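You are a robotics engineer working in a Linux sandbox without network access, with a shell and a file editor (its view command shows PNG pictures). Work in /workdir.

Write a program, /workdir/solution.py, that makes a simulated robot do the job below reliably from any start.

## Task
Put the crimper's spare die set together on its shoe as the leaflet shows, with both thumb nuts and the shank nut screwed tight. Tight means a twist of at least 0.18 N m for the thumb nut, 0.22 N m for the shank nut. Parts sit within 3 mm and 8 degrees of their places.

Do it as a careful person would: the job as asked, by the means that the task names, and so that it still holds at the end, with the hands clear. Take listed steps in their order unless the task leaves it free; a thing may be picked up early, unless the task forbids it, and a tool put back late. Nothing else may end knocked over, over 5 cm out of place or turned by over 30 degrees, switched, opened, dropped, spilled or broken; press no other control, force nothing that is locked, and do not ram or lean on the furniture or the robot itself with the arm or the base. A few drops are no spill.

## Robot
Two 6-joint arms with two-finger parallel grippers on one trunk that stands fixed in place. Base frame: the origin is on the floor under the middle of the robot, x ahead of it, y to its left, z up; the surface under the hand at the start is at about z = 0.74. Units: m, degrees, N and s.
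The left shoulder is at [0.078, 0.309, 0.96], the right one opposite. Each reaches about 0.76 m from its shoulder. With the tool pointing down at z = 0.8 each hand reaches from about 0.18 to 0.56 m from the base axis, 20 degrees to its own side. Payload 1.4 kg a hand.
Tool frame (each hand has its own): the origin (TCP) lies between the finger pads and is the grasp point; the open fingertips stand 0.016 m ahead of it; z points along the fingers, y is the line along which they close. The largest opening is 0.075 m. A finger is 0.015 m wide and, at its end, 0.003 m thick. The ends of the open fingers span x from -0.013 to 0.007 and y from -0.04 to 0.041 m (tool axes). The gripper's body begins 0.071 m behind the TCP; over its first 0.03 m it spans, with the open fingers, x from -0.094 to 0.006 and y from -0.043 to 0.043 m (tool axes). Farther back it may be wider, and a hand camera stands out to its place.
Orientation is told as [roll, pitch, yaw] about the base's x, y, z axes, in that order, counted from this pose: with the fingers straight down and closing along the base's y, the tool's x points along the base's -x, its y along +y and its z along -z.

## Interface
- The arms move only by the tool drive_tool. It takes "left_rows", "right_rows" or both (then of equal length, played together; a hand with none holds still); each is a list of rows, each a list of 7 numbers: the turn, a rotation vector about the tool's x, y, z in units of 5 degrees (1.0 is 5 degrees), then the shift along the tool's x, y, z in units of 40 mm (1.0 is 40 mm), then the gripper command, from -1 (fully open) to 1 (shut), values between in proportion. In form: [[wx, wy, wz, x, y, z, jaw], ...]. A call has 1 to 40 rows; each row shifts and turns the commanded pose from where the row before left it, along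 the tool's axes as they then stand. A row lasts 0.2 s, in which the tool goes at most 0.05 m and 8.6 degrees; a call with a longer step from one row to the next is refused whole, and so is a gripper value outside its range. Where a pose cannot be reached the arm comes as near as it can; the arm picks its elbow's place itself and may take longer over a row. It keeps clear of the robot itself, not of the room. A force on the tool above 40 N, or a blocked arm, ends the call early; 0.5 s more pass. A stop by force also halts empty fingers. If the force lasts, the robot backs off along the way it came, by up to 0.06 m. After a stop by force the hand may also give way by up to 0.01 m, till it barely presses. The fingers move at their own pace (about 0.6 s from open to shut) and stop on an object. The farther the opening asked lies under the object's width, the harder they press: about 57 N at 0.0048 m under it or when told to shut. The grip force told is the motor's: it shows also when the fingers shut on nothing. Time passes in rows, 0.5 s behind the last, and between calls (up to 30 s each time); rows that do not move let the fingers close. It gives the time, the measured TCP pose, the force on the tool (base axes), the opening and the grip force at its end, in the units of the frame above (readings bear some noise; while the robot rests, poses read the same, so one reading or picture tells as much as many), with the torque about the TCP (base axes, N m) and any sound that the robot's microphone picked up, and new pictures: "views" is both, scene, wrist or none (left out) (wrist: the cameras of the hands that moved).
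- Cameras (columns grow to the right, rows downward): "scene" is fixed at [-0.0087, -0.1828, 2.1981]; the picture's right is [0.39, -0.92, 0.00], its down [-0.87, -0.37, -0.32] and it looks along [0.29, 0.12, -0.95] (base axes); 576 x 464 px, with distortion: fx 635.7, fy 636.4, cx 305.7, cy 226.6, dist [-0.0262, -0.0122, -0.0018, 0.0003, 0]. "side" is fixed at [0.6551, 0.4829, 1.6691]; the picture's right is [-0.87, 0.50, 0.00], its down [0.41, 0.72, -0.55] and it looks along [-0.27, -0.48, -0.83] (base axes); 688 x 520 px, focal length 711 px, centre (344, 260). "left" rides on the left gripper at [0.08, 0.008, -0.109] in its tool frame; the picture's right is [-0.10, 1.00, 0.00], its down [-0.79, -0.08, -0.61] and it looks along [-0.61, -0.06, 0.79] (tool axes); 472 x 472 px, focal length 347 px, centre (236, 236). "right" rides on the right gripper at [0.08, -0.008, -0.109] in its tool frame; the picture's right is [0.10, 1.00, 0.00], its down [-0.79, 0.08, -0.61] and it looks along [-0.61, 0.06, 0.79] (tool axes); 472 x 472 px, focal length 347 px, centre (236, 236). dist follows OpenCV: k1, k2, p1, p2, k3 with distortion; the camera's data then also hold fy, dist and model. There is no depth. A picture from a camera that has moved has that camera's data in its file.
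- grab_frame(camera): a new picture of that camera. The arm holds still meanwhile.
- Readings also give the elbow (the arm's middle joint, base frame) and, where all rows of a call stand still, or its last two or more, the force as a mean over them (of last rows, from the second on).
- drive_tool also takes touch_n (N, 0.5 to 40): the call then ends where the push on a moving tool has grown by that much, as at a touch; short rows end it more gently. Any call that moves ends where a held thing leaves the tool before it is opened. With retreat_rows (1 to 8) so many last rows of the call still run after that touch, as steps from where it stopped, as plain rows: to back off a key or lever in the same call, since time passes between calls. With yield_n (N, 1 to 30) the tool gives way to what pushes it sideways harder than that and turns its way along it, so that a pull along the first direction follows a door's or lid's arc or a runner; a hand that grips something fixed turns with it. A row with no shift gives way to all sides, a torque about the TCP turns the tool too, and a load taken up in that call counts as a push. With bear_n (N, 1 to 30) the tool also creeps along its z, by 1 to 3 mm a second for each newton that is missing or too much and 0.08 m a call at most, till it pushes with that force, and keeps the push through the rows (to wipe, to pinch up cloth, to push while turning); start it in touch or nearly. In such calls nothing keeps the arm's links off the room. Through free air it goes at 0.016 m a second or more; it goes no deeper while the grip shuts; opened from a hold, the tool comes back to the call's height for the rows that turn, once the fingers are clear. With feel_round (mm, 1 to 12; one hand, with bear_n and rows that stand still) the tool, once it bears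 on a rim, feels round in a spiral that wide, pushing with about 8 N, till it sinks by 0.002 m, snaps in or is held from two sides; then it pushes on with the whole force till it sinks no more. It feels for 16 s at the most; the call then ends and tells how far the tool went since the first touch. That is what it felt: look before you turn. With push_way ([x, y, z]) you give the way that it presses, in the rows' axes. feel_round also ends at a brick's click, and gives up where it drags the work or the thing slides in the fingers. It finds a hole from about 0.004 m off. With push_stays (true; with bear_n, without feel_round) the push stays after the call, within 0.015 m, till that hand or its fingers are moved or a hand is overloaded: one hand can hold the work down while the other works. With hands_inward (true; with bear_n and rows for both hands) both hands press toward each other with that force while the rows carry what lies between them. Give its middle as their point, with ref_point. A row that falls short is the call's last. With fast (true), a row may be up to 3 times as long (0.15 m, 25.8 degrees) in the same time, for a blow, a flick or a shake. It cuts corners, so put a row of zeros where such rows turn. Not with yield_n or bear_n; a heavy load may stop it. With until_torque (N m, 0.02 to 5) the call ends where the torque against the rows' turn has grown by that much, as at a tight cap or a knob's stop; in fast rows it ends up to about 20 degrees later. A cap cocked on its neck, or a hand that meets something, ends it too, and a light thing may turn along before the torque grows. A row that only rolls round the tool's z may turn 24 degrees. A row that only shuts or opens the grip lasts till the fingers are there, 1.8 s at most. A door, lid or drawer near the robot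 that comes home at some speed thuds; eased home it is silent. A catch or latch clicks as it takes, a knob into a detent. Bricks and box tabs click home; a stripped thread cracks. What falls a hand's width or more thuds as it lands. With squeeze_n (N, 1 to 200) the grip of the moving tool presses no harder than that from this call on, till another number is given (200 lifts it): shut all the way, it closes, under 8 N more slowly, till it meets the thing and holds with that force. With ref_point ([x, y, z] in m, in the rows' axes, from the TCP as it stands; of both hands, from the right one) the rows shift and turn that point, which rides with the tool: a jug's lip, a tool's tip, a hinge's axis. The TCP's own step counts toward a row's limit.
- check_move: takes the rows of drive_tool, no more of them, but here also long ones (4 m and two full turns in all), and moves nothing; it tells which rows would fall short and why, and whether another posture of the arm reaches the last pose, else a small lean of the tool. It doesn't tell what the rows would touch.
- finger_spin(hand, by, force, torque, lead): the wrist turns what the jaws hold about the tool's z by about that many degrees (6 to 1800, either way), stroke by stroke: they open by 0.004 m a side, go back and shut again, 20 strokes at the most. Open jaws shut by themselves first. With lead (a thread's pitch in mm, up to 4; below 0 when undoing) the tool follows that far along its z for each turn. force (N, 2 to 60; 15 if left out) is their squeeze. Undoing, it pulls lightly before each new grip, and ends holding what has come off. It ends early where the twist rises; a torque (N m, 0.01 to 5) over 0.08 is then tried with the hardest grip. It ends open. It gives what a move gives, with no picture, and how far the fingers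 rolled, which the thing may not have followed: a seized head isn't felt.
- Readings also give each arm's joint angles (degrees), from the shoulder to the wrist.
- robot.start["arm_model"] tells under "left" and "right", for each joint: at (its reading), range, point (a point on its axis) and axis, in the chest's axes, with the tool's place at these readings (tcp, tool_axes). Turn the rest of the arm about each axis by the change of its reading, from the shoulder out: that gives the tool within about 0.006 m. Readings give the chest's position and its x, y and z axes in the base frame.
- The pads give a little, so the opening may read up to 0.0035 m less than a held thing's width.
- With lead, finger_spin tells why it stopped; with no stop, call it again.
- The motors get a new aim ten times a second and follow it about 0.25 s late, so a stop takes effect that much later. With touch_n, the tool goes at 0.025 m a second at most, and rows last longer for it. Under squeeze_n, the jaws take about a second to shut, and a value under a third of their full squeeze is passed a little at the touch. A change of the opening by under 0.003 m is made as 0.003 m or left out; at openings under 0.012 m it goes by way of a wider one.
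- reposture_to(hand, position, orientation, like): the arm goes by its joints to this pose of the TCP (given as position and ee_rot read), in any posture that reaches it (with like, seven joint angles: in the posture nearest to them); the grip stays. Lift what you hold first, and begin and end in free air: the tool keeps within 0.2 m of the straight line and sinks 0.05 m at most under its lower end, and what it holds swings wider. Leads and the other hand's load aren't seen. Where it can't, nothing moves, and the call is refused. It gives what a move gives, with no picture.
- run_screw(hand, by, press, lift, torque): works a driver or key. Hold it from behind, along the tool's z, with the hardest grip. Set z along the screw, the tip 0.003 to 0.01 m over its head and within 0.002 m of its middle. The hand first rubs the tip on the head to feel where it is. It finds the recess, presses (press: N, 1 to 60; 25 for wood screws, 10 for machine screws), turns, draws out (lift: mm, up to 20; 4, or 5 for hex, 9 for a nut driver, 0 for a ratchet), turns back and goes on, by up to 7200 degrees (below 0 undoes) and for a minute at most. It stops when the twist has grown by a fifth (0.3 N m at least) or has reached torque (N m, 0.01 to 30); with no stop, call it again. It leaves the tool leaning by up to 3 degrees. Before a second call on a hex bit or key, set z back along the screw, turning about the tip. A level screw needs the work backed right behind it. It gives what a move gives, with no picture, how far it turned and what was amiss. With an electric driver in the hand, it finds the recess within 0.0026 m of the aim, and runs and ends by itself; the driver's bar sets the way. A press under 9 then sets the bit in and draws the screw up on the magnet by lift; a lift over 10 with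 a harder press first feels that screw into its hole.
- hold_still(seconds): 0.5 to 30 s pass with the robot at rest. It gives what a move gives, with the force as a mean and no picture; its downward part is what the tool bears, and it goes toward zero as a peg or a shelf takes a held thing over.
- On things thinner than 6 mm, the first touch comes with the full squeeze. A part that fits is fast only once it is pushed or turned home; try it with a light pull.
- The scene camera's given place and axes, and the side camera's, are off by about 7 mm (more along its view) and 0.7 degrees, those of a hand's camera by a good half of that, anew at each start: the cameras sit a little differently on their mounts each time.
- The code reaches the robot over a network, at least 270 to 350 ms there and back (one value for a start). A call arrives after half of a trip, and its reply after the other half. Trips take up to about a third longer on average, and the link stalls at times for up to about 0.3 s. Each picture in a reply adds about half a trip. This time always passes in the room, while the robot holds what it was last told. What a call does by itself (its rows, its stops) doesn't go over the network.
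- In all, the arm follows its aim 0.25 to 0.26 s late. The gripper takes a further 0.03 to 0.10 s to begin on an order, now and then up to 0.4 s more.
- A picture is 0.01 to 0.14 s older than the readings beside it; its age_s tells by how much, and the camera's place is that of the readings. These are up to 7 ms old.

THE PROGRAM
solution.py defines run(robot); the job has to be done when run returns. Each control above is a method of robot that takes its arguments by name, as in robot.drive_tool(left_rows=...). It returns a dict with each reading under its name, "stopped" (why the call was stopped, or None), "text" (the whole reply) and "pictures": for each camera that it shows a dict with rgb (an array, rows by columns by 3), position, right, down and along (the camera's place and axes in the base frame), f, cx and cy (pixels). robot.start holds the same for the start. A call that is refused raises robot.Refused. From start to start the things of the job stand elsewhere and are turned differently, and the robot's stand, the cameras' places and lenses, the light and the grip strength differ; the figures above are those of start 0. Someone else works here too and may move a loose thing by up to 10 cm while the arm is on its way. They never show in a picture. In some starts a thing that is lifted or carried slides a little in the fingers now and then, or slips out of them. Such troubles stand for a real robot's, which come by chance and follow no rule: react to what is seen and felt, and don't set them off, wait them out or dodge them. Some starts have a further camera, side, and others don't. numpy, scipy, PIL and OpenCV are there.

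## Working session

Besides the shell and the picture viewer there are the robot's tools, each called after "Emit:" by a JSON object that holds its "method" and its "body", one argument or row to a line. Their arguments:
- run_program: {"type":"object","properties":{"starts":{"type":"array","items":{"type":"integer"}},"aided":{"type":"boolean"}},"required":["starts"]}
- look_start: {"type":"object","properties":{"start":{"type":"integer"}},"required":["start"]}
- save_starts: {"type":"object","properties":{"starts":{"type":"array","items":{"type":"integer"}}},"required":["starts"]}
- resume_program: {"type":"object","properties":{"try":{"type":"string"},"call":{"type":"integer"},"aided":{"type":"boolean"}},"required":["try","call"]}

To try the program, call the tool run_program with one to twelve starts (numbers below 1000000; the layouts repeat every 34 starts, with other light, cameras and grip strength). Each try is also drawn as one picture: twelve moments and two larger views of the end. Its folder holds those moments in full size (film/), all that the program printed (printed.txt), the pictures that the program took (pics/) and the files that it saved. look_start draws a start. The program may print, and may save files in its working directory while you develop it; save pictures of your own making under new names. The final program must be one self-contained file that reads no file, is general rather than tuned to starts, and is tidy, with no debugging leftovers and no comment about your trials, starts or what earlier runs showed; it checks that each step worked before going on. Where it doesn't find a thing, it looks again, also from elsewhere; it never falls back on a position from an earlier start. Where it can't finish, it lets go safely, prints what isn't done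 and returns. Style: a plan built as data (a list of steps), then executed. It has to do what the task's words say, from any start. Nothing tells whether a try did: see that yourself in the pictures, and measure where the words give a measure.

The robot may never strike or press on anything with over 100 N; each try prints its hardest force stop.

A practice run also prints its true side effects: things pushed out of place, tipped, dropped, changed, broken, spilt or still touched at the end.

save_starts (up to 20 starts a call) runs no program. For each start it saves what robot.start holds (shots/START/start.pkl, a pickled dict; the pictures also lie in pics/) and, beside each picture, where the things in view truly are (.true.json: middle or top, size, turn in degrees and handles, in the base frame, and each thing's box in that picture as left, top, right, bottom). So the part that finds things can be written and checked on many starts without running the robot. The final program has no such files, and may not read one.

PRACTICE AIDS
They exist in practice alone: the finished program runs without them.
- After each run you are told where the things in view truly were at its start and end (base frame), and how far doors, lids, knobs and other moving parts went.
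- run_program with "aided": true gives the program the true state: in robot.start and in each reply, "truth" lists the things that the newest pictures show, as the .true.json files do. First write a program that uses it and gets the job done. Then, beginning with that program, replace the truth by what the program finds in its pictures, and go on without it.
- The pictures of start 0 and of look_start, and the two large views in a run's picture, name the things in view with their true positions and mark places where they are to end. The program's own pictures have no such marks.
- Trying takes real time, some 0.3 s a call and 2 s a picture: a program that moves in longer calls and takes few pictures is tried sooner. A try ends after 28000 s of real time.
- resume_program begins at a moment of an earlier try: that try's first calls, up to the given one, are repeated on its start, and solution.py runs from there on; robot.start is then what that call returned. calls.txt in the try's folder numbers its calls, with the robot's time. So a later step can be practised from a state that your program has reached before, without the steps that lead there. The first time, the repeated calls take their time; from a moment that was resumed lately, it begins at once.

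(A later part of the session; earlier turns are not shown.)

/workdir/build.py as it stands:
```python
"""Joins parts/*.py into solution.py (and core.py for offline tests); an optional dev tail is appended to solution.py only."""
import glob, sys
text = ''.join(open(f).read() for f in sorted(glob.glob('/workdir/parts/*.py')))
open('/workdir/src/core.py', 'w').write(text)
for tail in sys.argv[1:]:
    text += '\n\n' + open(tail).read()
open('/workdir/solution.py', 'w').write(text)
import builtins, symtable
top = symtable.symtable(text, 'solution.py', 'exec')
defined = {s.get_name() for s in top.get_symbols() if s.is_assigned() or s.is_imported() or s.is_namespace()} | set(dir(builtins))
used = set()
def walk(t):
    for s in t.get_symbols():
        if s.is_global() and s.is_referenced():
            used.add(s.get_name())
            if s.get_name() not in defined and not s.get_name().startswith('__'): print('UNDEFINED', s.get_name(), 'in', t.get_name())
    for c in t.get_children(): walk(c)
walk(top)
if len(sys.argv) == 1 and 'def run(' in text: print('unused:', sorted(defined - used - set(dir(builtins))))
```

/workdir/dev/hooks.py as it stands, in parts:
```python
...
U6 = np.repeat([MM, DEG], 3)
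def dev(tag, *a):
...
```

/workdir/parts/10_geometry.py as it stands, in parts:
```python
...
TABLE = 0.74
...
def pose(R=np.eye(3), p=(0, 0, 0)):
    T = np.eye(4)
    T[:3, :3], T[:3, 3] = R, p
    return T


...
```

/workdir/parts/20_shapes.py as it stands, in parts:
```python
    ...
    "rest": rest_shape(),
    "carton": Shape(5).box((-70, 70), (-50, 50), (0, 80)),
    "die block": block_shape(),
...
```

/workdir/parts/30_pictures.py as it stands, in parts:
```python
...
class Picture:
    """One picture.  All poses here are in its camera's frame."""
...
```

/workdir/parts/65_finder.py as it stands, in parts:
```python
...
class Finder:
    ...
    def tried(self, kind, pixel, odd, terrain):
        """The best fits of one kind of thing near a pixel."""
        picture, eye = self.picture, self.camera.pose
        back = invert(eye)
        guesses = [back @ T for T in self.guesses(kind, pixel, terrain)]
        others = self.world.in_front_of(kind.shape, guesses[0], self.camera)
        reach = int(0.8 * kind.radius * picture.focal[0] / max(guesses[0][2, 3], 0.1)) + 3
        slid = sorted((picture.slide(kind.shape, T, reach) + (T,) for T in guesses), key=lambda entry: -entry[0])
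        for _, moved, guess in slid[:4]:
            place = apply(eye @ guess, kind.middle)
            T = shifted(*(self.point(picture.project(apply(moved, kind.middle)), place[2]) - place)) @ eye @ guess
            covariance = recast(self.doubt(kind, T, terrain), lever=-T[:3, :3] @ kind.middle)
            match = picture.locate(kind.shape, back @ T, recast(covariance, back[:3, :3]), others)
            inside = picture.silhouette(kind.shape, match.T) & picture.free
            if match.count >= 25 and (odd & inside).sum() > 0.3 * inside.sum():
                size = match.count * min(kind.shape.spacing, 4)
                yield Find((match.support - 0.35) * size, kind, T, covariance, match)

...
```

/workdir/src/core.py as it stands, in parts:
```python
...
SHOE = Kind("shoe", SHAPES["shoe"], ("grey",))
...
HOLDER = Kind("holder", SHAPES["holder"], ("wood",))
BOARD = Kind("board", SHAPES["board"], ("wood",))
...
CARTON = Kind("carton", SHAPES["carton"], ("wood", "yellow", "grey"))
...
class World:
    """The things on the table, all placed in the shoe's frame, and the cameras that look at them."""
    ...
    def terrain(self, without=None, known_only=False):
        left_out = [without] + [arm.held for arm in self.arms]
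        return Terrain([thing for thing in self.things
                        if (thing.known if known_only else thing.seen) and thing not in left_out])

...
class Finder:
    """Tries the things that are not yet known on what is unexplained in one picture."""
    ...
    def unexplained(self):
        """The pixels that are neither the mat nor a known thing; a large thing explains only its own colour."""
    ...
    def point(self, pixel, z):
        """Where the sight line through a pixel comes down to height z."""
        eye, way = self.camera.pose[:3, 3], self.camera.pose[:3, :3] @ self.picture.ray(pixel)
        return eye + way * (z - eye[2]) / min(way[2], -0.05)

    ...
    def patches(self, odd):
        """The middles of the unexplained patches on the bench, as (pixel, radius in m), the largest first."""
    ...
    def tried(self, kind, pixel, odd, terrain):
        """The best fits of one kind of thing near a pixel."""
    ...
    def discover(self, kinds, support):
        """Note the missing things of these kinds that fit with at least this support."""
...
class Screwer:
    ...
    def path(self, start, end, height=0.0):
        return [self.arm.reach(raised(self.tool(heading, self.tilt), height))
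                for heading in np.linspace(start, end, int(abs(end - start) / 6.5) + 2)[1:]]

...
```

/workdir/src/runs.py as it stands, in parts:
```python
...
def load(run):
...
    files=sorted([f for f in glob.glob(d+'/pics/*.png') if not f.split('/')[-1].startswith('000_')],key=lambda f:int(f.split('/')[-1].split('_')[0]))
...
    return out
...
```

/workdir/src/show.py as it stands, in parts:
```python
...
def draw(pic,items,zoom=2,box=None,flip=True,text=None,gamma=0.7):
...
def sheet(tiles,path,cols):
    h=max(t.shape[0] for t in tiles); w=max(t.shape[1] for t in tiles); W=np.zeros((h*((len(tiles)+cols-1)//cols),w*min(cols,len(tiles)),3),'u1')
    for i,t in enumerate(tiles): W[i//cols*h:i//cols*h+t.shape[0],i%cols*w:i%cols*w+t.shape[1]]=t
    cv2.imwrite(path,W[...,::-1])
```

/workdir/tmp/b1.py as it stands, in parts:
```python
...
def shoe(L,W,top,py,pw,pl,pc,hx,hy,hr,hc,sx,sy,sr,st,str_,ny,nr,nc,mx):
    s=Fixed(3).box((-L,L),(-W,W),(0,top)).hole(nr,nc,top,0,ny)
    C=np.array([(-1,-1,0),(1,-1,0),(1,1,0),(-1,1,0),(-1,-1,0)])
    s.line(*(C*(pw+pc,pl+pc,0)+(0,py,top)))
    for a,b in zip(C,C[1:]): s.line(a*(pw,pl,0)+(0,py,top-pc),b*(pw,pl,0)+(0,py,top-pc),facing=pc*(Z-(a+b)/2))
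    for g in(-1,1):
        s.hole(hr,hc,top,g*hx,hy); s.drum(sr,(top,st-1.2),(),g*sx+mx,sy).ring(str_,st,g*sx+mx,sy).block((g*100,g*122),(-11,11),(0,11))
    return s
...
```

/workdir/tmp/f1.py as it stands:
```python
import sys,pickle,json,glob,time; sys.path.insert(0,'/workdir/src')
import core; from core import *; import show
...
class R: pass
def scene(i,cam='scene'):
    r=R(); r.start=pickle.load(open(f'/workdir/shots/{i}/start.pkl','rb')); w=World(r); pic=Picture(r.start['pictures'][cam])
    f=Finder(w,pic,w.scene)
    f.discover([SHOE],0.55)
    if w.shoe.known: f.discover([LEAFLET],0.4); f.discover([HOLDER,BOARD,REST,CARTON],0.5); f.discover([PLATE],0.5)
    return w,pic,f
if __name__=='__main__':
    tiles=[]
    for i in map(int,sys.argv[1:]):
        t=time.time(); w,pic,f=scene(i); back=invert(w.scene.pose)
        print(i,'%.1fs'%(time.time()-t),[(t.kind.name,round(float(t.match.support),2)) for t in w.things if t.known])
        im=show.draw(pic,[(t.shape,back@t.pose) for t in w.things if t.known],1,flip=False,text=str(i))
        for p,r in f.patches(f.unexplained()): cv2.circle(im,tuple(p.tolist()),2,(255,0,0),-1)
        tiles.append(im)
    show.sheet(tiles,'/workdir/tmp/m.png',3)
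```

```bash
        if thing.match:
            self.filter.loosen(thing, best)
            self.filter.update(thing, camera, thing.match)
        elif thing.parent is self.shoe and not thing.seated and T[2, 3] < 0.35:
            thing.known = shown < 0.7 * len(thing.shape.outline(invert(T)[:3, 3]))

    def look(self, arm):
        """Take a picture and measure everything known that it shows, the largest things first."""
        picture, back = arm.picture(), invert(arm.camera.pose)
        shown = {}
        for thing in self.things:
            thing.match = None
            if thing.known and thing.kind is not LEAFLET and length(apply(back, thing.middle)) < 0.5:
                shown[thing] = len(picture.visible(thing.shape, back @ thing.pose)) * thing.shape.spacing
        for thing in sorted(shown, key=lambda thing: -shown[thing] * (3 if thing is self.shoe else 1)):
            if shown[thing]:
                self.measure(thing, picture, arm.camera)
        return picture

    def overview(self):
        return Picture(self.robot.grab_frame(camera="scene")["pictures"]["scene"])
E
python - <<'E'
p='/workdir/parts/60_world.py'
s=open(p).read()
s=s.replace("recast(slack, (invert(T) @ thing.T)[:3, :3].T @ thing.T[:3, :3].T)","recast(slack, T[:3, :3] @ thing.T[:3, :3].T)")
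open(p,'w').write(s)
p='/workdir/parts/25_kinds.py'
s=open(p).read()
s+='''FIXTURES = (SHOE, LEAFLET, HOLDER, BOARD, REST, CARTON)
PARTS = (PLATE, SPRING, SPRING, PILLAR, PILLAR, SHANK_NUT, BLOCK, CLAMP, CLAMP, THUMB_NUT, THUMB_NUT, PIN, PUNCH)
'''
open(p,'w').write(s)
E
cat > parts/70_planner.py <<'E'


# ------------------------------------------------------------------ planning

@dataclass(eq=False)
class Seat:
    """A place for a part: at T in the frame of a thing.

    The part is clear of everything entry mm above it and counts as in below sunk mm.  It may be let go
    at the heights in drops, and has to be centred to within play mm.
    """
    on: Thing
    T: np.ndarray
    entry: float = 0.0
    sunk: float = np.inf
    drops: tuple = (0,)
    play: float = 2.0

    @property
    def pose(self):
        return self.on.pose @ self.T


@dataclass
class Hold:
    """One way for an arm to have a part in its fingers at one place; turn is one of the part's symmetries."""
    cost: float
    arm: Arm
    grip: Grip
    turn: np.ndarray
    opening: float
    drop: float


class Planner:
    """Finds the cheapest series of picks and placings that takes a part to its seat.

    After failed tries the costs are blurred, so that other ways get their turn.
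    """

    CRAMPED = {2: 2.5, 3: 1.2, 5: 0.4, 8: 0.1}
    REGRIP = 3.0
    SPOTS = ((0.34, 0.0), (0.36, -0.22), (0.36, 0.22))

    def __init__(self, world, part, failures=0):
        self.world, self.part, self.kind = world, part, part.kind
        self.terrain = world.terrain(without=part)
        self.blur, self.random = min(failures, 3), np.random.default_rng(failures)

    @staticmethod
    def strain(arm, q):
        """What it costs to work near the end of a joint's range or with a straight elbow."""
        reading = arm.joints.reading_for(q)
        slack = np.minimum(reading - JOINT_LOW, JOINT_HIGH - reading) / DEG
        return (np.maximum(0, 1 - slack / (12, 12, 45, 10, 12, 15)) ** 2).sum() * 8

    def holds(self, T, terrain, gaps, rise, drops=(0,), care=1.0, grips=None, arms=None):
        """For each arm and grip, the best way to hold the part at T and to rise from there."""
        tries = {}
        for part, grip in itertools.product(self.kind.equivalents(T), grips or self.kind.grips):
            tool = part @ grip.T
            tilt = np.arctan2(-tool[2, 0], -tool[2, 2]) / DEG
            if -45 < tilt < 72 and abs(tool[2, 1]) < 0.6:
                for arm in arms or self.world.arms:
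                    q = arm.solve(tool, 3)
                    if q is not None:
                        cost = care * ((tilt - 5) / 40) ** 2 + self.strain(arm, q) + 0.1 * q[5] ** 2 + grip.cost / 2
                        tries.setdefault((arm, grip), []).append((cost + self.blur * self.random.random(), part))
        holds = {}
        for (arm, grip), entries in tries.items():
            best = None
            for (cost, part), drop in itertools.product(sorted(entries, key=lambda entry: entry[0]), drops):
                cost += 0.1 * drop
                if best and cost >= best.cost or arm.solve(raised(part @ grip.T, rise), 3) is None:
                    continue
                q = arm.solve(raised(part @ grip.T, drop))
                for spare in gaps if q is not None else ():
                    opening = (grip.pinch.width + 2 * spare) * MM
                    room = terrain.room(arm.side, q, hand_at(opening))
                    total = cost + self.CRAMPED.get(room, 0) + 0.1 * (gaps[0] - spare)
                    if room and (not best or total < best.cost):
                        best = Hold(total, arm, grip, invert(T) @ part, opening, drop)
            if best:
                holds[arm, grip] = best
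        return holds

    def free_seats(self):
        """Poses in which the part could be laid down on free table."""
        shoe = self.world.shoe.pose
        x, y = np.mgrid[-0.4:0.4:0.01, -0.17:0.05:0.01]
        points = apply(shoe, np.c_[x.ravel(), y.ravel(), np.zeros(x.size)])
        crowding = sum(self.terrain.height(points + offset * reach, 32) > TABLE + MM
                       for offset in BALL[BALL[:, 2] == 0] for reach in (0.005, 0.04, 0.07))
        skin = self.kind.shape.skin(8)
        for spot in self.SPOTS:
            place = points[np.argmin(np.linalg.norm(points[:, :2] - spot, axis=1) + 0.02 * crowding)]
            for rest in self.kind.rests[:2 if self.kind.round else 1]:
                alike = self.kind.round and abs(rest[2, 2]) > 0.95
                for yaw in range(0, 1 if alike else 360 if self.kind.round else 180, 30):
                    T = shifted(*place) @ turned(Z, yaw) @ rest
                    if self.terrain.height(apply(T, skin), 12).max() < TABLE + MM:
                        yield Seat(self.world.shoe, invert(shoe) @ T)

    def placings(self, seat, **choice):
        return self.holds(seat.pose, self.terrain, (8, 5, 3), seat.entry + 30, seat.drops, 2 if seat.entry else 1, **choice)

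    def placing(self, arm, seat):
        """The seat and the hold for the part as it now sits in the fingers; free table if seat cannot be reached."""
        grips = [Grip(invert(self.part.T), arm.pinch, 0.0)]
        for seats in ([seat] if seat else [], self.free_seats()):
            options = [(each, hold) for each in seats for hold in self.placings(each, grips=grips, arms=[arm]).values()]
            if options:
                return min(options, key=lambda option: option[1].cost)
        raise Trouble(f"no place to put the {self.kind.name} down")

    def first_transfer(self, goal):
        """The first pick of the best series to goal (to any free place without one), and where it leads."""
        picks = self.holds(self.part.pose, self.world.terrain(), (9, 5.5, 3.5), 45)
        last = self.placings(goal) if goal else {}
        queue, order = [], itertools.count()

        def extend(cost, picks, seat, places, first):
            keys = [key for key in picks if key in places]
            if keys:
                key = min(keys, key=lambda key: picks[key].cost + places[key].cost)
                heapq.heappush(queue, (cost + picks[key].cost + places[key].cost, next(order), seat,
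                                       first or (picks[key], seat)))

        extend(0.0, picks, goal, last, None)
        if queue and queue[0][0] < min(hold.cost for hold in picks.values()) + self.REGRIP + 1:
            return queue[0][3]
        stops = {seat: self.placings(seat) for seat in self.free_seats()} if picks else {}
        for seat, places in stops.items():
            extend(self.REGRIP, picks, seat, places, None)
        while queue:
            cost, _, seat, first = heapq.heappop(queue)
            if seat is goal or not goal:
                return first
            if seat in stops:
                picks = stops.pop(seat)
                extend(cost, picks, goal, last, first)
                for other, places in stops.items():
                    extend(cost + self.REGRIP, picks, other, places, first)
        raise Blocked(f"no way to take the {self.kind.name} to its place")
E
python - <<'E'
p='/workdir/parts/10_geometry.py'
s=open(p).read()
s=s.replace('''    """Something did not go as meant; the step may be tried anew."""
''','''    """Something did not go as meant; the step may be tried anew."""


class Blocked(Trouble):
    """A part cannot be taken from where it lies."""
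''')
open(p,'w').write(s)
p='/workdir/parts/75_routes.py'
s=open(p).read()
s=s.replace("def route(arm, terrain, goal, margin=20):","def route(arm, terrain, goal, margin, floor):")
s=s.replace('''        return terrain.room(arm.side, q, points)

    def climb''','''        return terrain.room(arm.side, q, points, floor)

    def climb''')
s=s.replace("def viewpoint(world, terrain, target, arms, distances, margin=20, avoid=()):","def viewpoint(terrain, target, arms, distances, margin, floor, avoid):")
s=s.replace("if terrain.room(arm.side, q, points) >= margin and","if terrain.room(arm.side, q, points, floor) >= margin and")
open(p,'w').write(s)
E
cat > parts/78_scout.py <<'E'


class Scout:
    """Moves the arms about and looks for things."""

    NEAR = (0.2, 0.25, 0.31, 0.38, 0.45)

    def __init__(self, robot):
        self.world = World(robot)
        self.busy, self.margin = list(self.world.arms), 32

    @property
    def floor(self):
        """An empty hand travels above the parts, in case one of them is not where it was."""
        return TABLE + (0.12 if self.world.missing(PARTS) else 0.055)

    def follow(self, arm, q):
        if not arm.held:
            arm.make_sure()
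        arm.trim = np.zeros(6)
        arm.move(route(arm, self.world.terrain(), q, self.margin, 0.0 if arm.held else self.floor))

    def park(self, besides=None):
        for arm in [arm for arm in self.busy if arm is not besides]:
            self.follow(arm, np.array([80 if arm.side == "left" else -80, 0, 100, 76, 0, 0]) * DEG)
            self.busy.remove(arm)

    def travel(self, arm, q):
        """Go to q through free air, with the other arm out of the way."""
        self.park(besides=arm)
        self.busy = [arm]
        self.follow(arm, q)

    def view(self, target, arms=None, distances=NEAR, avoid=()):
        """Look at a point from close by; gives the finder for that picture and the tool's pose."""
        arm, q = viewpoint(self.world.terrain(), target, arms or self.world.arms, distances, self.margin, self.floor, avoid)
        self.travel(arm, q)
        if arm.opening < Arm.OPEN:
            arm.drive(arm.fingers(Arm.OPEN) + arm.pause(3))
        return Finder(self.world, self.world.look(arm), arm.camera), arm.pose

    def lookouts(self):
        """Finders for pictures of the whole bench: from the scene camera, then from each raised hand."""
        self.park()
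        yield Finder(self.world, self.world.overview(), self.world.scene)
        for arm, tilt in itertools.product(self.world.arms, (35, 55)):
            inward = -1 if arm.side == "left" else 1
            self.travel(arm, arm.reach(pose(tool_axes(20 * inward, tilt), (0.36, -0.15 * inward, 1.08))))
            yield Finder(self.world, arm.picture(), arm.camera)

    def survey(self):
        """Find the shoe and what else is fixed, and let each arm learn its errors on the shoe."""
        world = self.world
        for finder in self.lookouts():
            finder.discover([SHOE], 0.6)
            if world.shoe.known:
                finder.discover([LEAFLET], 0.55)
                finder.discover([HOLDER, BOARD, REST, CARTON], 0.6)
                finder.discover([PLATE], 0.65)
            if not world.missing([SHOE, LEAFLET]):
                break
        if not world.shoe.known:
            raise Trouble("the shoe is not to be seen")
        for arm in world.arms:
            earlier = []
            for distances in (self.NEAR[2:], self.NEAR[1:]):
                earlier.append(self.view(world.shoe.middle, [arm], distances, earlier)[1])
            if not (arm.calibrated and world.shoe.match):
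                raise Trouble(f"the {arm.side} hand's camera does not make out the shoe")
        self.margin = 20

    def places_to_search(self, thorough):
        """Where the missing parts were, what the scene camera cannot explain, and at last the whole bench."""
        world = self.world
        yield from [thing.middle for thing in world.missing(PARTS) if thing.seen]
        self.park()
        yield from Finder(world, world.overview(), world.scene).leads()
        if thorough:
            for x, y in itertools.product(np.arange(-0.6, 0.61, 0.1), np.arange(-0.18, 0.3, 0.09)):
                yield apply(world.shoe.pose, np.array([x, y, 0.015]))

    def search(self):
        """Look about until every part is known, from new sides and less strictly in each round."""
        world, earlier = self.world, []
        for rounds, support in enumerate((0.68, 0.62, 0.55)):
            looked, places = [], self.places_to_search(rounds > 0)
            while world.missing(PARTS) and (place := next(places, None)) is not None:
                known = [thing.middle for thing in world.things if thing.known and thing.kind in PARTS[1:]]
                if any(length((place - other)[:2]) < 0.012 for other in known) or any(length(place - other) < 0.03 for other in looked):
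                    continue
                looked.append(place)
                try:
                    finder, tool = self.view(place, avoid=[T for where, T in earlier if length(where - place) < 0.05])
                except Trouble:
                    continue
                earlier.append((place, tool))
                finder.discover([HOLDER, BOARD, REST], 0.7)
                finder.discover(set(PARTS), support)

    def inspect(self, part):
        """Make sure of a part from close by."""
        earlier = []
        for _ in range(3):
            earlier.append(self.view(part.middle, avoid=earlier)[1])
            if part.match or not part.known:
                break
        if not part.match:
            part.known = False
            raise Trouble(f"the {part.kind.name} is not where it was")
E
cat > parts/80_worker.py <<'E'


# ------------------------------------------------------------------ handling

class Worker(Scout):
    """Picks parts up and puts them down."""

    SWING = np.array([0.04, 0, 0, 0, 0.04, 0.06]) * DEG

    @staticmethod
    def rise(arm, mm, pace=0.4):
        """Go straight up as far as the arm reaches."""
        T = forward(arm.side, arm.wanted)
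        path = (arm.solve(raised(T, height), 0) for height in np.linspace(0, mm, int(mm / 12) + 2)[1:])
        arm.move(list(itertools.takewhile(lambda q: q is not None, path)), pace)

    def glide(self, arm, target, height, within, sight):
        """Come down to height mm above target(), on a slant so that no joint has to turn back, and centre there."""
        def stage(above):
            return arm.reach(raised(target(), height + above)) - self.SWING * above

        arm.move([stage(20), stage(13)], 0.5, 0.6)
        sight()
        arm.move([stage(6)], 0.4, 0.5)
        arm.move([stage(0)], 0.4)
        sight()
        for _ in range(4):
            miss = (apply(target(), arm.tip) - apply(arm.pose, arm.tip))[:2]
            if length(miss) < within * MM:
                break
            arm.inch(miss)

    @staticmethod
    def descend(arm, target, height):
        """Bring the open fingers from height mm above target() down to it."""
        arm.move([arm.reach(raised(target(), each)) for each in np.linspace(height, 2, 3)[1:]], 0.4)
        for _ in range(4):
            left = gap(arm.pose, target())[2] / MM
            if abs(left) < 1.2:
                break
            arm.move([arm.reach(raised(forward(arm.side, arm.wanted), -np.clip(left, -3, 3)))], 0.4)

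    def pick(self, part, hold):
        arm, world, planned = hold.arm, self.world, part.pose
        in_part = hold.turn @ hold.grip.T

        def target():
            return part.pose @ in_part

        def sight():
            world.look(arm)
            step = gap(part.pose, planned)
            if not part.match or length(step[:3]) > 15 * MM or length(step[3:]) > 12 * DEG:
                raise Trouble(f"the {part.kind.name} is not where it was")

        fingertips = apply(target(), hand_at(hold.opening))[:, 2].min()
        clear = (apply(part.pose, part.shape.corners)[:, 2].max() - fingertips) / MM + 3
        spare = (hold.opening / MM - hold.grip.pinch.width) / 2
        self.travel(arm, arm.reach(raised(target(), clear + 30)))
        arm.opening = hold.opening
        sight()
        self.glide(arm, target, clear, min(spare / 3, 1.5), sight)
        self.descend(arm, target, clear)
        part.T = part.T @ hold.turn
        self.grasp(arm, part, hold.grip.pinch)
        self.rise(arm, 40)
        self.check_hold(arm)

    def grasp(self, arm, part, pinch):
        """Shut the fingers on a part, which squares it up between them."""
        arm.pinch, spare = pinch, arm.opening
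        arm.drive(arm.relax() + arm.pause() + arm.fingers(0.0) + arm.pause(2), squeeze_n=200)
        if not arm.gripping or arm.width / MM > pinch.width + 2:
            arm.drive(arm.fingers(spare) + arm.pause(2))
            raise Trouble(f"the {part.kind.name} is not between the fingers")
        T = invert(arm.pose) @ part.pose
        centre = np.array(pinch.centre) * MM
        across = np.cross(Y, np.cross(T[:3, 2], Y)) if pinch.round else Y
        now = T[:3, 2] if pinch.round else T[:3, :3] @ pinch.axis
        R = rotation(np.cross(now, across / length(across))) @ T[:3, :3]
        T = pose(R, apply(T, centre) * (1, 0, 1) - R @ centre)
        self.world.filter.attach(part, arm.joints, T, recast(spread((0.8, 0.3, 0.8), (1, 2, 1)), lever=-R @ centre))
        arm.held = part

    def check_hold(self, arm):
        """Look how the part sits in the fingers."""
        for _ in range(2):
            if arm.gripping:
                self.world.look(arm)
                if arm.held.match:
                    return
        raise Trouble(f"the {arm.held.kind.name} has slipped")

    def release(self, arm, opening):
        part, rows = arm.held, arm.relax()
        self.world.put(part, part.pose, spread(1.5, 2))
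        arm.held = None
        arm.drive(rows + arm.fingers(opening) + arm.pause(2))

    @staticmethod
    def stir(arm, T, radius, push):
        """Rows that circle once about T, pressing lightly."""
        angles = np.linspace(0, 2.5 * np.pi, 11)
        circle = [shifted(*(radius * MM * np.array([np.cos(a), np.sin(a)]))) @ T for a in angles] if radius else []
        return arm.rows([arm.reach(U) for U in [T, *circle, T]], 0.3, push) + arm.pause()

    def work_in(self, arm, target, lowest, radii):
        """Press the held part down to lowest mm above target(), stirring it where it sticks; gives its height."""
        def height():
            return gap(arm.pose, target())[2] / MM

        for radius in radii:
            before = np.inf
            while lowest + 1 < height() < before - 1.5:
                before = height()
                arm.drive(self.stir(arm, raised(target(), max(before - 7, lowest - 3)), radius, 1.0))
                dev('in', radius, height())
        return height()

    def place(self, seat, hold):
        """Bring the held part over its seat and down into it, and let go."""
        arm, part = hold.arm, hold.arm.held

        def target():
            return seat.pose @ hold.turn @ invert(part.T)

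        self.travel(arm, arm.reach(raised(target(), seat.entry + 27)))
        self.check_hold(arm)
        for _ in range(5):
            self.glide(arm, target, seat.entry + 3.5, seat.play, lambda: self.check_hold(arm))
            dev('over', gap(arm.pose, target()) / U6)
            height = self.work_in(arm, target, hold.drop, (0, 2, 3.5) if seat.entry else (0, 0))
            if height < max(seat.sunk, hold.drop + 1):
                break
            arm.drive(arm.relax())
            self.rise(arm, seat.entry + 16 - height)
        else:
            raise Trouble(f"the {part.kind.name} does not go in")
        self.release(arm, hold.opening)
        if seat.entry:
            self.world.put(part, seat.pose @ hold.turn, spread((0.7, 0.7, 4), (1.5, 1.5, 3)))
        self.rise(arm, 40)
        self.world.look(arm)

    def transfer(self, part, goal, failures):
        """Take a part to goal, or to the next stop on its way there."""
        self.inspect(part)
        planner = Planner(self.world, part, failures)
        hold, seat = planner.first_transfer(goal)
        dev_plan(self, part, hold, seat is goal)
        self.pick(part, hold)
        seat, hold = planner.placing(hold.arm, seat)
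        dev_plan(self, part, hold, seat is goal)
        self.place(seat, hold)

    def set_down(self, arm):
        """Lower what the arm holds onto free table by touch, however it sits in the fingers."""
        part = arm.held
        seat, hold = Planner(self.world, part).placing(arm, None)
        T = seat.pose @ hold.turn @ invert(part.T)
        self.travel(arm, arm.reach(raised(T, 30)))
        self.work_in(arm, lambda: T, -10, (0, 0))
        self.release(arm, hold.opening)
        part.known = False

    def recover(self):
        """Get the hands empty and up, after whatever went wrong."""
        for arm in list(self.busy):
            arm.drive(arm.relax() + arm.pause())
            if arm.held and arm.width > 2 * MM:
                self.set_down(arm)
            elif arm.held:
                below = arm.held.pose
                self.world.put(arm.held, raised(below, (TABLE - below[2, 3]) / MM), spread(30, 30))
                arm.held.known, arm.held = False, None
            elif arm.opening < arm.width - 2 * MM:
                arm.drive(arm.fingers(arm.width + 12 * MM) + arm.pause(2))
            self.rise(arm, 40)
E
cat > parts/90_plan.py <<'E'


# ------------------------------------------------------------------ the job

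@dataclass
class Step:
    """Seat a part at a point (mm) of the shoe or the plate, and screw it tight if a torque (N m) is given."""
    task: str
    part: Kind
    on: Kind
    at: tuple
    entry: float
    sunk: float
    drops: tuple = (0,)
    play: float = 1.0
    torque: float = 0.0


SIDES = (("left", -1), ("right", 1))
PLAN = [
    Step("die block in its pocket", BLOCK, SHOE, (0, DIE_LINE, 18), entry=6, sunk=2.5, play=0.7),
    *(Step(f"clamp on the {side} stud", CLAMP, SHOE, (sign * STUD_OFFSET, DIE_LINE, 24), entry=19, sunk=12, drops=(0, 8))
      for side, sign in SIDES),
    *(Step(f"thumb nut tight on the {side} stud", THUMB_NUT, SHOE, (sign * STUD_OFFSET, DIE_LINE, 34),
           entry=9, sunk=6.5, drops=(4.5,), torque=0.42) for side, sign in SIDES),
    Step("stop pin in the front hole", PIN, SHOE, (0, PIN_LINE, 11), entry=13, sunk=4, play=0.7),
    *(Step(f"pillar in the {side} hole", PILLAR, SHOE, (sign * PILLAR_OFFSET, DIE_LINE, 4), entry=20, sunk=4)
      for side, sign in SIDES),
    *(Step(f"spring over the {side} pillar", SPRING, SHOE, (sign * PILLAR_OFFSET, DIE_LINE, 24),
           entry=73, sunk=20, drops=(0, 10)) for side, sign in SIDES),
    Step("punch plate on the pillars", PLATE, SHOE, (0, DIE_LINE, 69), entry=28, sunk=6),
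    Step("punch through the boss", PUNCH, PLATE, (0, 0, -17), entry=37, sunk=5),
    Step("shank nut tight on the boss", SHANK_NUT, PLATE, (0, 0, 12), entry=18, sunk=9, drops=(6,), torque=0.48),
]


class Fitter(Worker):
    """Carries out the steps of the plan."""

    TRIES = 12

    def sits(self, part, seat, above):
        """Whether a picture shows the part in its seat, at most above mm too high."""
        aside, height, angle = part.kind.miss(part.pose, seat.pose)
        if aside < 6 and abs(height) < 15 and not part.match:
            self.inspect(part)
            aside, height, angle = part.kind.miss(part.pose, seat.pose)
        dev('sits', aside, height, angle)
        return aside < 2.5 and -2.5 < height < above and angle < 7.5

    def clear_around(self, part, failures):
        """Move one of the loose parts next to this one out of the way."""
        others = [thing for thing in self.world.things
                  if thing.kind in PARTS and thing.known and not thing.seated and thing is not part]
        others.sort(key=lambda thing: np.linalg.norm(apply(thing.pose, thing.shape.skin(8)) - part.middle, axis=1).min())
        if others:
            self.transfer(others[failures % min(2, len(others))], None, failures)

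    def advance(self, step, seat, failures):
        """Bring a step one move nearer to its end; tells whether it is done."""
        self.search()
        parts = [part for part in self.world.all(step.part) if part.known and not part.seated]
        if not parts:
            raise Lost(f"the {step.part.name} is not to be found")
        part = min(parts, key=lambda part: length(part.middle - seat.pose[:3, 3]))
        if not self.sits(part, seat, step.sunk + 2 if step.torque else 2.5):
            try:
                self.transfer(part, seat, failures)
            except Blocked:
                self.clear_around(part, failures)
            return False
        if step.torque:
            Screwer(self, part, seat).tighten(step.torque)
            if not self.sits(part, seat, 2.5):
                raise Trouble(f"the {step.part.name} is tight but not down")
        part.seated = True
        return True

    def perform(self, step):
        seat = Seat(self.world.all(step.on)[0], shifted(*np.array(step.at) * MM), step.entry, step.sunk, step.drops, step.play)
        failures, trouble = 0, Trouble("it does not stay in its place")
        for _ in range(self.TRIES):
            try:
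                if failures:
                    self.recover()
                if self.advance(step, seat, failures):
                    return
            except Lost:
                raise
            except (Trouble, self.world.robot.Refused) as error:
                failures, trouble = failures + 1, error
                print(f"{step.task}: {error}")
        raise trouble


def run(robot):
    fitter, left = Fitter(robot), list(PLAN)
    try:
        fitter.survey()
        while left:
            fitter.perform(left[0])
            print("done:", left.pop(0).task)
    except (Trouble, robot.Refused) as error:
        print(f"Stopped, because {error}.  Not done: {'; '.join(step.task for step in left)}.")
        fitter.recover()
    fitter.park()
E
python - <<'E'
p='/workdir/parts/10_geometry.py'
s=open(p).read()
s=s.replace('''class Blocked(Trouble):''','''class Lost(Trouble):
    """A part is nowhere to be seen, so it is of no use to try again."""


class Blocked(Trouble):''')
open(p,'w').write(s)
p='/workdir/parts/85_screwing.py'
s=open(p).read()
s=s.replace('''    def __init__(self, worker, nut):
        self.worker, self.world, self.nut = worker, worker.world, nut''','''    def __init__(self, worker, nut, seat):
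        self.worker, self.world, self.nut, self.seat = worker, worker.world, nut, seat''')
s=s.replace('''    def tighten(self, seat, torque):
        arm, sweep = self.arm, self.first - self.last
        arm.opening = self.opening
        self.worker.travel(arm, arm.reach(raised(self.target(), 27)))
''','''    def tighten(self, torque):
        arm, sweep = self.arm, self.first - self.last
        self.worker.travel(arm, arm.reach(raised(self.target(), 27)))
        arm.opening, arm.pinch = self.opening, self.pinch
''').replace("gap(self.nut.pose, seat.pose)","gap(self.nut.pose, self.seat.pose)")
s=s.replace("return arm.width / MM > self.pinch.width - 4.5","return arm.gripping")
s=s.replace('''                return self.worker.rise(arm, 15)''','''                self.worker.rise(arm, 15)
                return self.sight()''')
open(p,'w').write(s)
E
cat > dev/hooks.py <<'E'
# ---- development hooks (never part of the final program)
import sys, pickle, time, traceback
sys.path.insert(0, '/workdir/src')
import show
np.set_printoptions(linewidth=220, suppress=True, precision=2)
LOG = open('dev.txt', 'w', buffering=1)
_print = print
def print(*a, **k):
    _print('\n[%d]' % Spy.me.n, *a, file=LOG)
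    if not str(a[0]).startswith('done'): _print('[%d]' % Spy.me.n, *a, **k)
class Spy:
    def __init__(s, robot):
        Spy.me = s; s._r = robot; s.start = robot.start; s.Refused = robot.Refused; s.n = 0; s.t = 0; s.log = open('log.pkl', 'wb'); pickle.dump(('start', {}, {k: v for k, v in robot.start.items() if k != 'pictures'}), s.log)
    def __getattr__(s, name):
        f = getattr(s._r, name)
        def call(**kw):
            r = f(**kw); s.n += 1; s.t = r.get('t', s.t)
            pickle.dump((name, kw, {k: v for k, v in r.items() if k != 'pictures'}), s.log); s.log.flush()
            odd = {k: v for k, v in r.items() if k not in ('t', 'text', 'pictures', 'truth', 'taken', 'stopped') and not k.endswith(('_position', '_ee_rot', '_contact_force', '_wrist_torque', '_width', '_grip_force', 'joint angles', '_elbow', 'mean force', 'z of')) and not k.startswith(('chest', 'stopped'))}
            if r.get('stopped') or odd: _print('\n   !! call', s.n, name, (r.get('stopped') or '')[:90], odd, file=LOG)
            return r
        return call
SNAPS = []
def snapshot(world, picture, camera, side):
    back = invert(camera.pose); n = world.robot.n
    items = [(t.shape, back @ t.pose, (0, 255, 0) if t.match else (255, 0, 255) if t.known else (255, 0, 0), world.in_front_of(t.shape, back @ t.pose, camera, t)) for t in world.things if t.seen]
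    im = show.draw(picture, items, 2, flip=side != 'scene', text='%d %s' % (n, side))
    cv2.imwrite('ov_%04d.jpg' % n, im[..., ::-1], [1, 80])
    snap = dict(n=n, side=side, camera=camera.pose, mount=camera.T, width=next((a.width for a in world.arms if a.side == side), 0), things=[(t.kind.name, t.known, t.pose, t.match.support if t.match else None) for t in world.things], seated=[t.seated for t in world.things], held=[t.parent not in (None, world.shoe) for t in world.things])
    with open('snaps.pkl', 'ab') as f: pickle.dump(snap, f)
_look = World.look
def look_and_draw(self, arm):
    before = [t.known for t in self.things]
    picture = _look(self, arm); snapshot(self, picture, arm.camera, arm.side)
    for t, k in zip(self.things, before):
        if k and not t.known: dev('\n[%d] FORGOT' % self.robot.n, t.kind.name)
    return picture
World.look = look_and_draw
_discover = Finder.discover
def discover_and_draw(self, kinds, support):
    before = [t.known for t in self.world.things]; _discover(self, kinds, support)
    if before != [t.known for t in self.world.things] or self.camera is self.world.scene:
        snapshot(self.world, self.picture, self.camera, next((a.side for a in self.world.arms if a.camera is self.camera), 'scene'))
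Finder.discover = discover_and_draw
U6 = np.repeat([MM, DEG], 3)
def dev(tag, *a):
    _print(tag, *[('%.1f' % x if isinstance(x, float) else np.round(x, 1) if isinstance(x, np.ndarray) else x) for x in a], end='; ', file=LOG)
def dev_find(finder, find, thing, support):
    T = finder.camera.pose @ find.match.T
    if find.match.support > support - 0.1: _print('\n[%d] %s %s %.2f n%d at %s tilt %.0f' % (Spy.me.n, 'FOUND' if thing and find.match.support > support else 'weak ' if thing else 'extra', find.kind.name, find.match.support, find.match.count, np.round(apply(T, find.kind.middle), 3).tolist(), np.degrees(np.arccos(np.clip(T[2, 2], -1, 1)))), end=' ', file=LOG)
def dev_plan(w, part, hold, direct):
    arm = hold.arm
    if arm.held: dev('\n[%d] place' % Spy.me.n, 'direct' if direct else 'via', 'cost', float(hold.cost), 'drop', hold.drop, 'width', arm.width / MM, 'slid', gap(part.T, w.nominal) / U6)
    else:
        tool = part.pose @ hold.turn @ hold.grip.T; w.nominal = invert(hold.grip.T)
        dev('\n[%d] t=%d PICK' % (Spy.me.n, Spy.me.t), part.kind.name, arm.side, 'direct' if direct else 'via', 'tilt %.0f' % (np.arctan2(-tool[2, 0], -tool[2, 2]) / DEG), 'cost', float(hold.cost), 'opening', hold.opening / MM)
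_run = run
def run(robot):
    t = time.process_time(); _run(Spy(robot)); _print('cpu %.0f' % (time.process_time() - t))
E
cat > src/runs.py <<'E'
import glob, json, pickle, sys, cv2, numpy as np
sys.path.insert(0,'/workdir/src')
from core import *
def folder(run): return glob.glob('/workdir/runs/%s*'%run)[0] if '_' not in run else '/workdir/runs/%s_start%s'%tuple(run.split('_'))
def stream(path):
    f=open(path,'rb'); out=[]
    while True:
        try: out.append(pickle.load(f))
        except EOFError: return out
def log(run): return stream(folder(run)+'/log.pkl')
def load(run):
    d=folder(run); snaps=stream(d+'/snaps.pkl')
    if isinstance(snaps[0],list): snaps=snaps[0]
    files=sorted([f for f in glob.glob(d+'/pics/*.png') if not f.split('/')[-1].startswith('000_')],key=lambda f:int(f.split('/')[-1].split('_')[0]))
    calls=[n for n,c in enumerate(log(run)) if c[0]=='grab_frame']; byn=dict(zip(calls,files)); out={}
    for s in snaps:
        if s['n'] in byn: s['file']=byn[s['n']]; out[s['n']]=s
    return out
def picture(s):
    j=json.load(open(s['file'][:-4]+'.json')); j['rgb']=cv2.imread(s['file'])[...,::-1].copy()
    p=Picture(j)
    if s['side'] in('left','right'): p.free=~p.silhouette(fingers_shape(s['width']),invert(s['mount']),2)
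    return p
E
python build.py dev/hooks.py; sed -i 's/core.dev=lambda \*a:None/core.dev=core.dev_find=lambda *a:None/' tmp/f1.py; python tmp/f1.py 5 13 21
```

```text
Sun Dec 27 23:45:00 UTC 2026
5 13.0s [('shoe', 0.87), ('leaflet', 0.75), ('holder', 0.86), ('board', 0.93), ('rest', 0.79), ('punch plate', 0.86)]
13 8.3s [('shoe', 0.86), ('leaflet', 0.69), ('board', 0.53), ('rest', 0.91), ('punch plate', 0.86)]
21 10.2s [('shoe', 0.77), ('leaflet', 0.68), ('board', 0.85), ('rest', 0.84), ('carton', 0.6), ('punch plate', 0.78)]
```

```bash
cd /workdir && cat > tmp/f3.py <<'E'
import sys; sys.path.insert(0,'/workdir/tmp')
from f1 import *
tiles=[]
for i in (5,13,21):
    r=R(); r.start=pickle.load(open(f'/workdir/shots/{i}/start.pkl','rb')); w=World(r); pic=Picture(r.start['pictures']['scene']); f=Finder(w,pic,w.scene)
    f.discover([SHOE],0.55); odd=f.unexplained(); ter=w.terrain()
    for px,rad in f.patches(odd)[:12]:
        p=f.point(px,TABLE+.08)
        if p[1]<w.shoe.pose[1,3]-.45 and rad>.03:
            for k in (CARTON,HOLDER,BOARD):
                fs=sorted(f.tried(k,px,odd,ter),key=lambda x:-x.score); print(i,k.name,[(round(x.score),round(float(x.match.support),2),x.match.count) for x in fs])
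                if k is CARTON and fs: tiles.append(show.draw(pic,[(k.shape,fs[0].match.T)],4,400,flip=False))
            break
show.sheet(tiles,'/workdir/tmp/m.png',3)
E
python tmp/f3.py
```

```text
5 carton [(127, 0.52, 192), (107, 0.49, 192), (105, 0.49, 192), (104, 0.49, 192)]
5 holder [(155, 0.52, 231), (148, 0.51, 231), (55, 0.41, 231), (44, 0.4, 231)]
5 board [(156, 0.49, 276), (151, 0.49, 276), (89, 0.43, 276), (44, 0.39, 276)]
13 carton [(137, 0.54, 176), (133, 0.54, 176), (131, 0.54, 176), (129, 0.53, 176)]
13 holder [(168, 0.54, 224), (161, 0.53, 224), (151, 0.52, 224), (148, 0.51, 224)]
13 board [(205, 0.54, 274), (169, 0.5, 274), (157, 0.49, 274), (131, 0.47, 274)]
21 carton [(191, 0.6, 192), (188, 0.59, 192), (64, 0.47, 139), (61, 0.46, 139)]
21 holder [(179, 0.6, 176), (177, 0.6, 176), (175, 0.6, 176), (137, 0.56, 166)]
21 board [(187, 0.63, 169), (186, 0.63, 169), (185, 0.62, 169), (163, 0.6, 164)]
```

View /workdir/tmp/m.png

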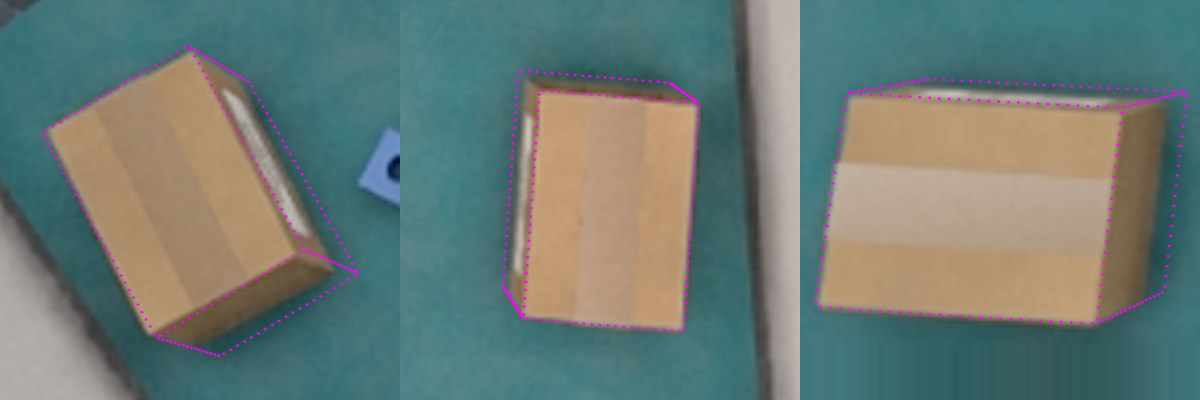

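```bash
cd /workdir && sed -i 's/(-50, 50), (0, 80))/(-50, 50), (0, 60))/' parts/20_shapes.py && sed -i 's/(match.support - 0.35) \* size/(match.support - 0.48) * size/' parts/65_finder.py && sed -i 's/REST, CARTON\], 0.6)/REST, CARTON], 0.66)/; s/finder.discover(\[SHOE\], 0.6)/finder.discover([SHOE], 0.65)/' parts/78_scout.py && python build.py dev/hooks.py && python tmp/f1.py 5 13 21 7 9
```

```text
5 7.7s [('shoe', 0.87), ('leaflet', 0.75), ('holder', 0.86), ('board', 0.93), ('rest', 0.78), ('carton', 0.78), ('punch plate', 0.86)]
13 6.2s [('shoe', 0.86), ('leaflet', 0.69), ('holder', 0.54), ('board', 0.69), ('rest', 0.9), ('carton', 0.84), ('punch plate', 0.86)]
21 12.5s [('shoe', 0.77), ('leaflet', 0.68), ('board', 0.85), ('rest', 0.84), ('carton', 0.54), ('punch plate', 0.78)]
7 15.0s [('shoe', 0.73), ('leaflet', 0.74), ('board', 0.72), ('rest', 0.72), ('carton', 0.85), ('punch plate', 0.84)]
9 12.0s [('shoe', 0.62), ('leaflet', 0.68), ('holder', 0.54), ('board', 0.7), ('rest', 0.73), ('carton', 0.81), ('punch plate', 0.5)]
```

Emit:
{"method": "run_program", "body": {
  "starts": [0,2]
}}

```text
start 0: the program ran to its end; ended at 938 s after 413 calls; force stops 0; side effects: none; picture: runs/018_start0/film.png
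truly, at the start (base frame, m): die block middle [0.33, -0.025, 0.751], turned -141.0 degrees; die clamp middle [0.293, -0.155, 0.745], turned 105.0 degrees; guide pillar middle [0.374, 0.202, 0.794], turned -85.0 degrees; die spring middle [0.651, 0.165, 0.762], turned 100.0 degrees; die clamp middle [0.252, -0.231, 0.745], turned -107.0 degrees; guide pillar middle [0.381, 0.112, 0.794], turned -85.0 degrees; die spring middle [0.455, 0.068, 0.762], turned 119.0 degrees; strip stop pin middle [0.434, 0.267, 0.753], turned 73.0 degrees; punch plate middle [0.528, -0.388, 0.763], turned 100.0 degrees; curling punch middle [0.255, -0.007, 0.763], turned -169.0 degrees; thumb nut middle [0.351, -0.1, 0.747], turned -93.0 degrees; thumb nut middle [0.386, -0.542, 0.747], turned 0.0 degrees; shank nut middle [0.254, -0.439, 0.757], turned -132.0 degrees; die parts board middle [0.372, -0.345, 0.744], turned -90.0 degrees; pin holder middle [0.338, 0.154, 0.754], turned -85.0 degrees; plate rest middle [0.529, -0.329, 0.747], turned -86.0 degrees
truly, at the end (base frame, m): die block middle [0.437, -0.08, 0.769], turned 90.0 degrees; die clamp middle [0.293, -0.155, 0.745], turned 105.0 degrees; guide pillar middle [0.374, 0.202, 0.794], turned -85.0 degrees; die spring middle [0.651, 0.165, 0.762], turned 100.0 degrees; die clamp middle [0.252, -0.231, 0.745], turned -107.0 degrees; guide pillar middle [0.381, 0.112, 0.794], turned -85.0 degrees; die spring middle [0.28, -0.062, 0.762], turned 26.0 degrees; strip stop pin middle [0.434, 0.267, 0.753], turned 73.0 degrees; punch plate middle [0.528, -0.388, 0.763], turned 100.0 degrees; curling punch middle [0.237, -0.027, 0.746], turned 148.0 degrees; thumb nut middle [0.329, -0.062, 0.747], turned -34.0 degrees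; thumb nut middle [0.386, -0.542, 0.747], turned 0.0 degrees; shank nut middle [0.254, -0.439, 0.757], turned -132.0 degrees; die parts board middle [0.372, -0.345, 0.744], turned -90.0 degrees
[105] clamp on the left stud: no way to take the pillar to its place
[410] clamp on the left stud: the thumb nut is not where it was
[410] Stopped, because the thumb nut is not where it was.  Not done: clamp on the left stud; clamp on the right stud; thumb nut tight on the left stud; thumb nut tight on the right stud; stop pin in the front hole; pillar in the left hole; pillar in the right hole; spring over the left pillar; spring over the right pillar; punch plate on the pillars; punch through the boss; shank nut tight on the boss.
cpu 336

start 2: the program ran to its end; ended at 1874 s after 555 calls; force stops 0; side effects: none; picture: runs/018_start2/film.png
truly, at the start (base frame, m): die block middle [0.41, -0.247, 0.751], turned 178.0 degrees; die clamp middle [0.674, 0.091, 0.745], turned 154.0 degrees; guide pillar middle [0.675, 0.269, 0.794], turned -95.0 degrees; die spring middle [0.425, 0.346, 0.762], turned 29.0 degrees; die clamp middle [0.422, -0.44, 0.745], turned -97.0 degrees; guide pillar middle [0.667, 0.18, 0.794], turned -95.0 degrees; die spring middle [0.441, 0.166, 0.762], turned -1.0 degrees; strip stop pin middle [0.562, 0.35, 0.753], turned -54.0 degrees; punch plate middle [0.691, -0.053, 0.75], turned -85.0 degrees; curling punch middle [0.436, 0.059, 0.763], turned 64.0 degrees; thumb nut middle [0.584, -0.316, 0.755], turned 16.0 degrees; thumb nut middle [0.652, -0.182, 0.747], turned -100.0 degrees; shank nut middle [0.554, -0.452, 0.757], turned 35.0 degrees; die parts board middle [0.53, -0.302, 0.744], turned -92.0 degrees
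truly, at the end (base frame, m): die block middle [0.587, -0.03, 0.769], turned 90.0 degrees; die clamp middle [0.588, 0.002, 0.769], turned -88.0 degrees; guide pillar middle [0.68, 0.261, 0.794], turned -94.0 degrees; die spring middle [0.425, 0.346, 0.762], turned 29.0 degrees; die clamp middle [0.586, -0.061, 0.769], turned -90.0 degrees; guide pillar middle [0.672, 0.171, 0.794], turned -95.0 degrees; die spring middle [0.441, 0.166, 0.762], turned -1.0 degrees; strip stop pin middle [0.562, 0.35, 0.753], turned -54.0 degrees; punch plate middle [0.691, -0.053, 0.75], turned -85.0 degrees; curling punch middle [0.437, 0.085, 0.746], turned 16.0 degrees; thumb nut middle [0.584, -0.316, 0.755], turned 16.0 degrees; thumb nut middle [0.652, -0.182, 0.747], turned -100.0 degrees; shank nut middle [0.554, -0.452, 0.757], turned 35.0 degrees
[68] clamp on the left stud: no way to take the punch plate to its place
[150] clamp on the left stud: the left arm stopped: stopped in row 24 (left hand): the held thing left the tool; the commanded pose is now the measured one
[331] clamp on the left stud: the right arm stopped: out of reach
[332] clamp on the left stud: the right arm stopped: stopped in row 2 (right hand): the arm was blocked (hand on something outside); the commanded pose is now the measured one
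[391] clamp on the right stud: the clamp is not where it was
[416] clamp on the right stud: the clamp is not where it was
[441] clamp on the right stud: the clamp is not where it was
[464] clamp on the right stud: the clamp is not where it was
[483] clamp on the right stud: the clamp is not where it was
[504] clamp on the right stud: the clamp is not where it was
[516] clamp on the right stud: the clamp is not where it was
[523] clamp on the right stud: the clamp is not where it was
[535] clamp on the right stud: the clamp is not where it was
[543] clamp on the right stud: no way to take the thumb nut to its place
[552] clamp on the right stud: no way to take the punch plate to its place
[552] Stopped, because no way to take the punch plate to its place.  Not done: clamp on the right stud; thumb nut tight on the left stud; thumb nut tight on the right stud; stop pin in the front hole; pillar in the left hole; pillar in the right hole; spring over the left pillar; spring over the right pillar; punch plate on the pillars; punch through the boss; shank nut tight on the boss.
cpu 873
```

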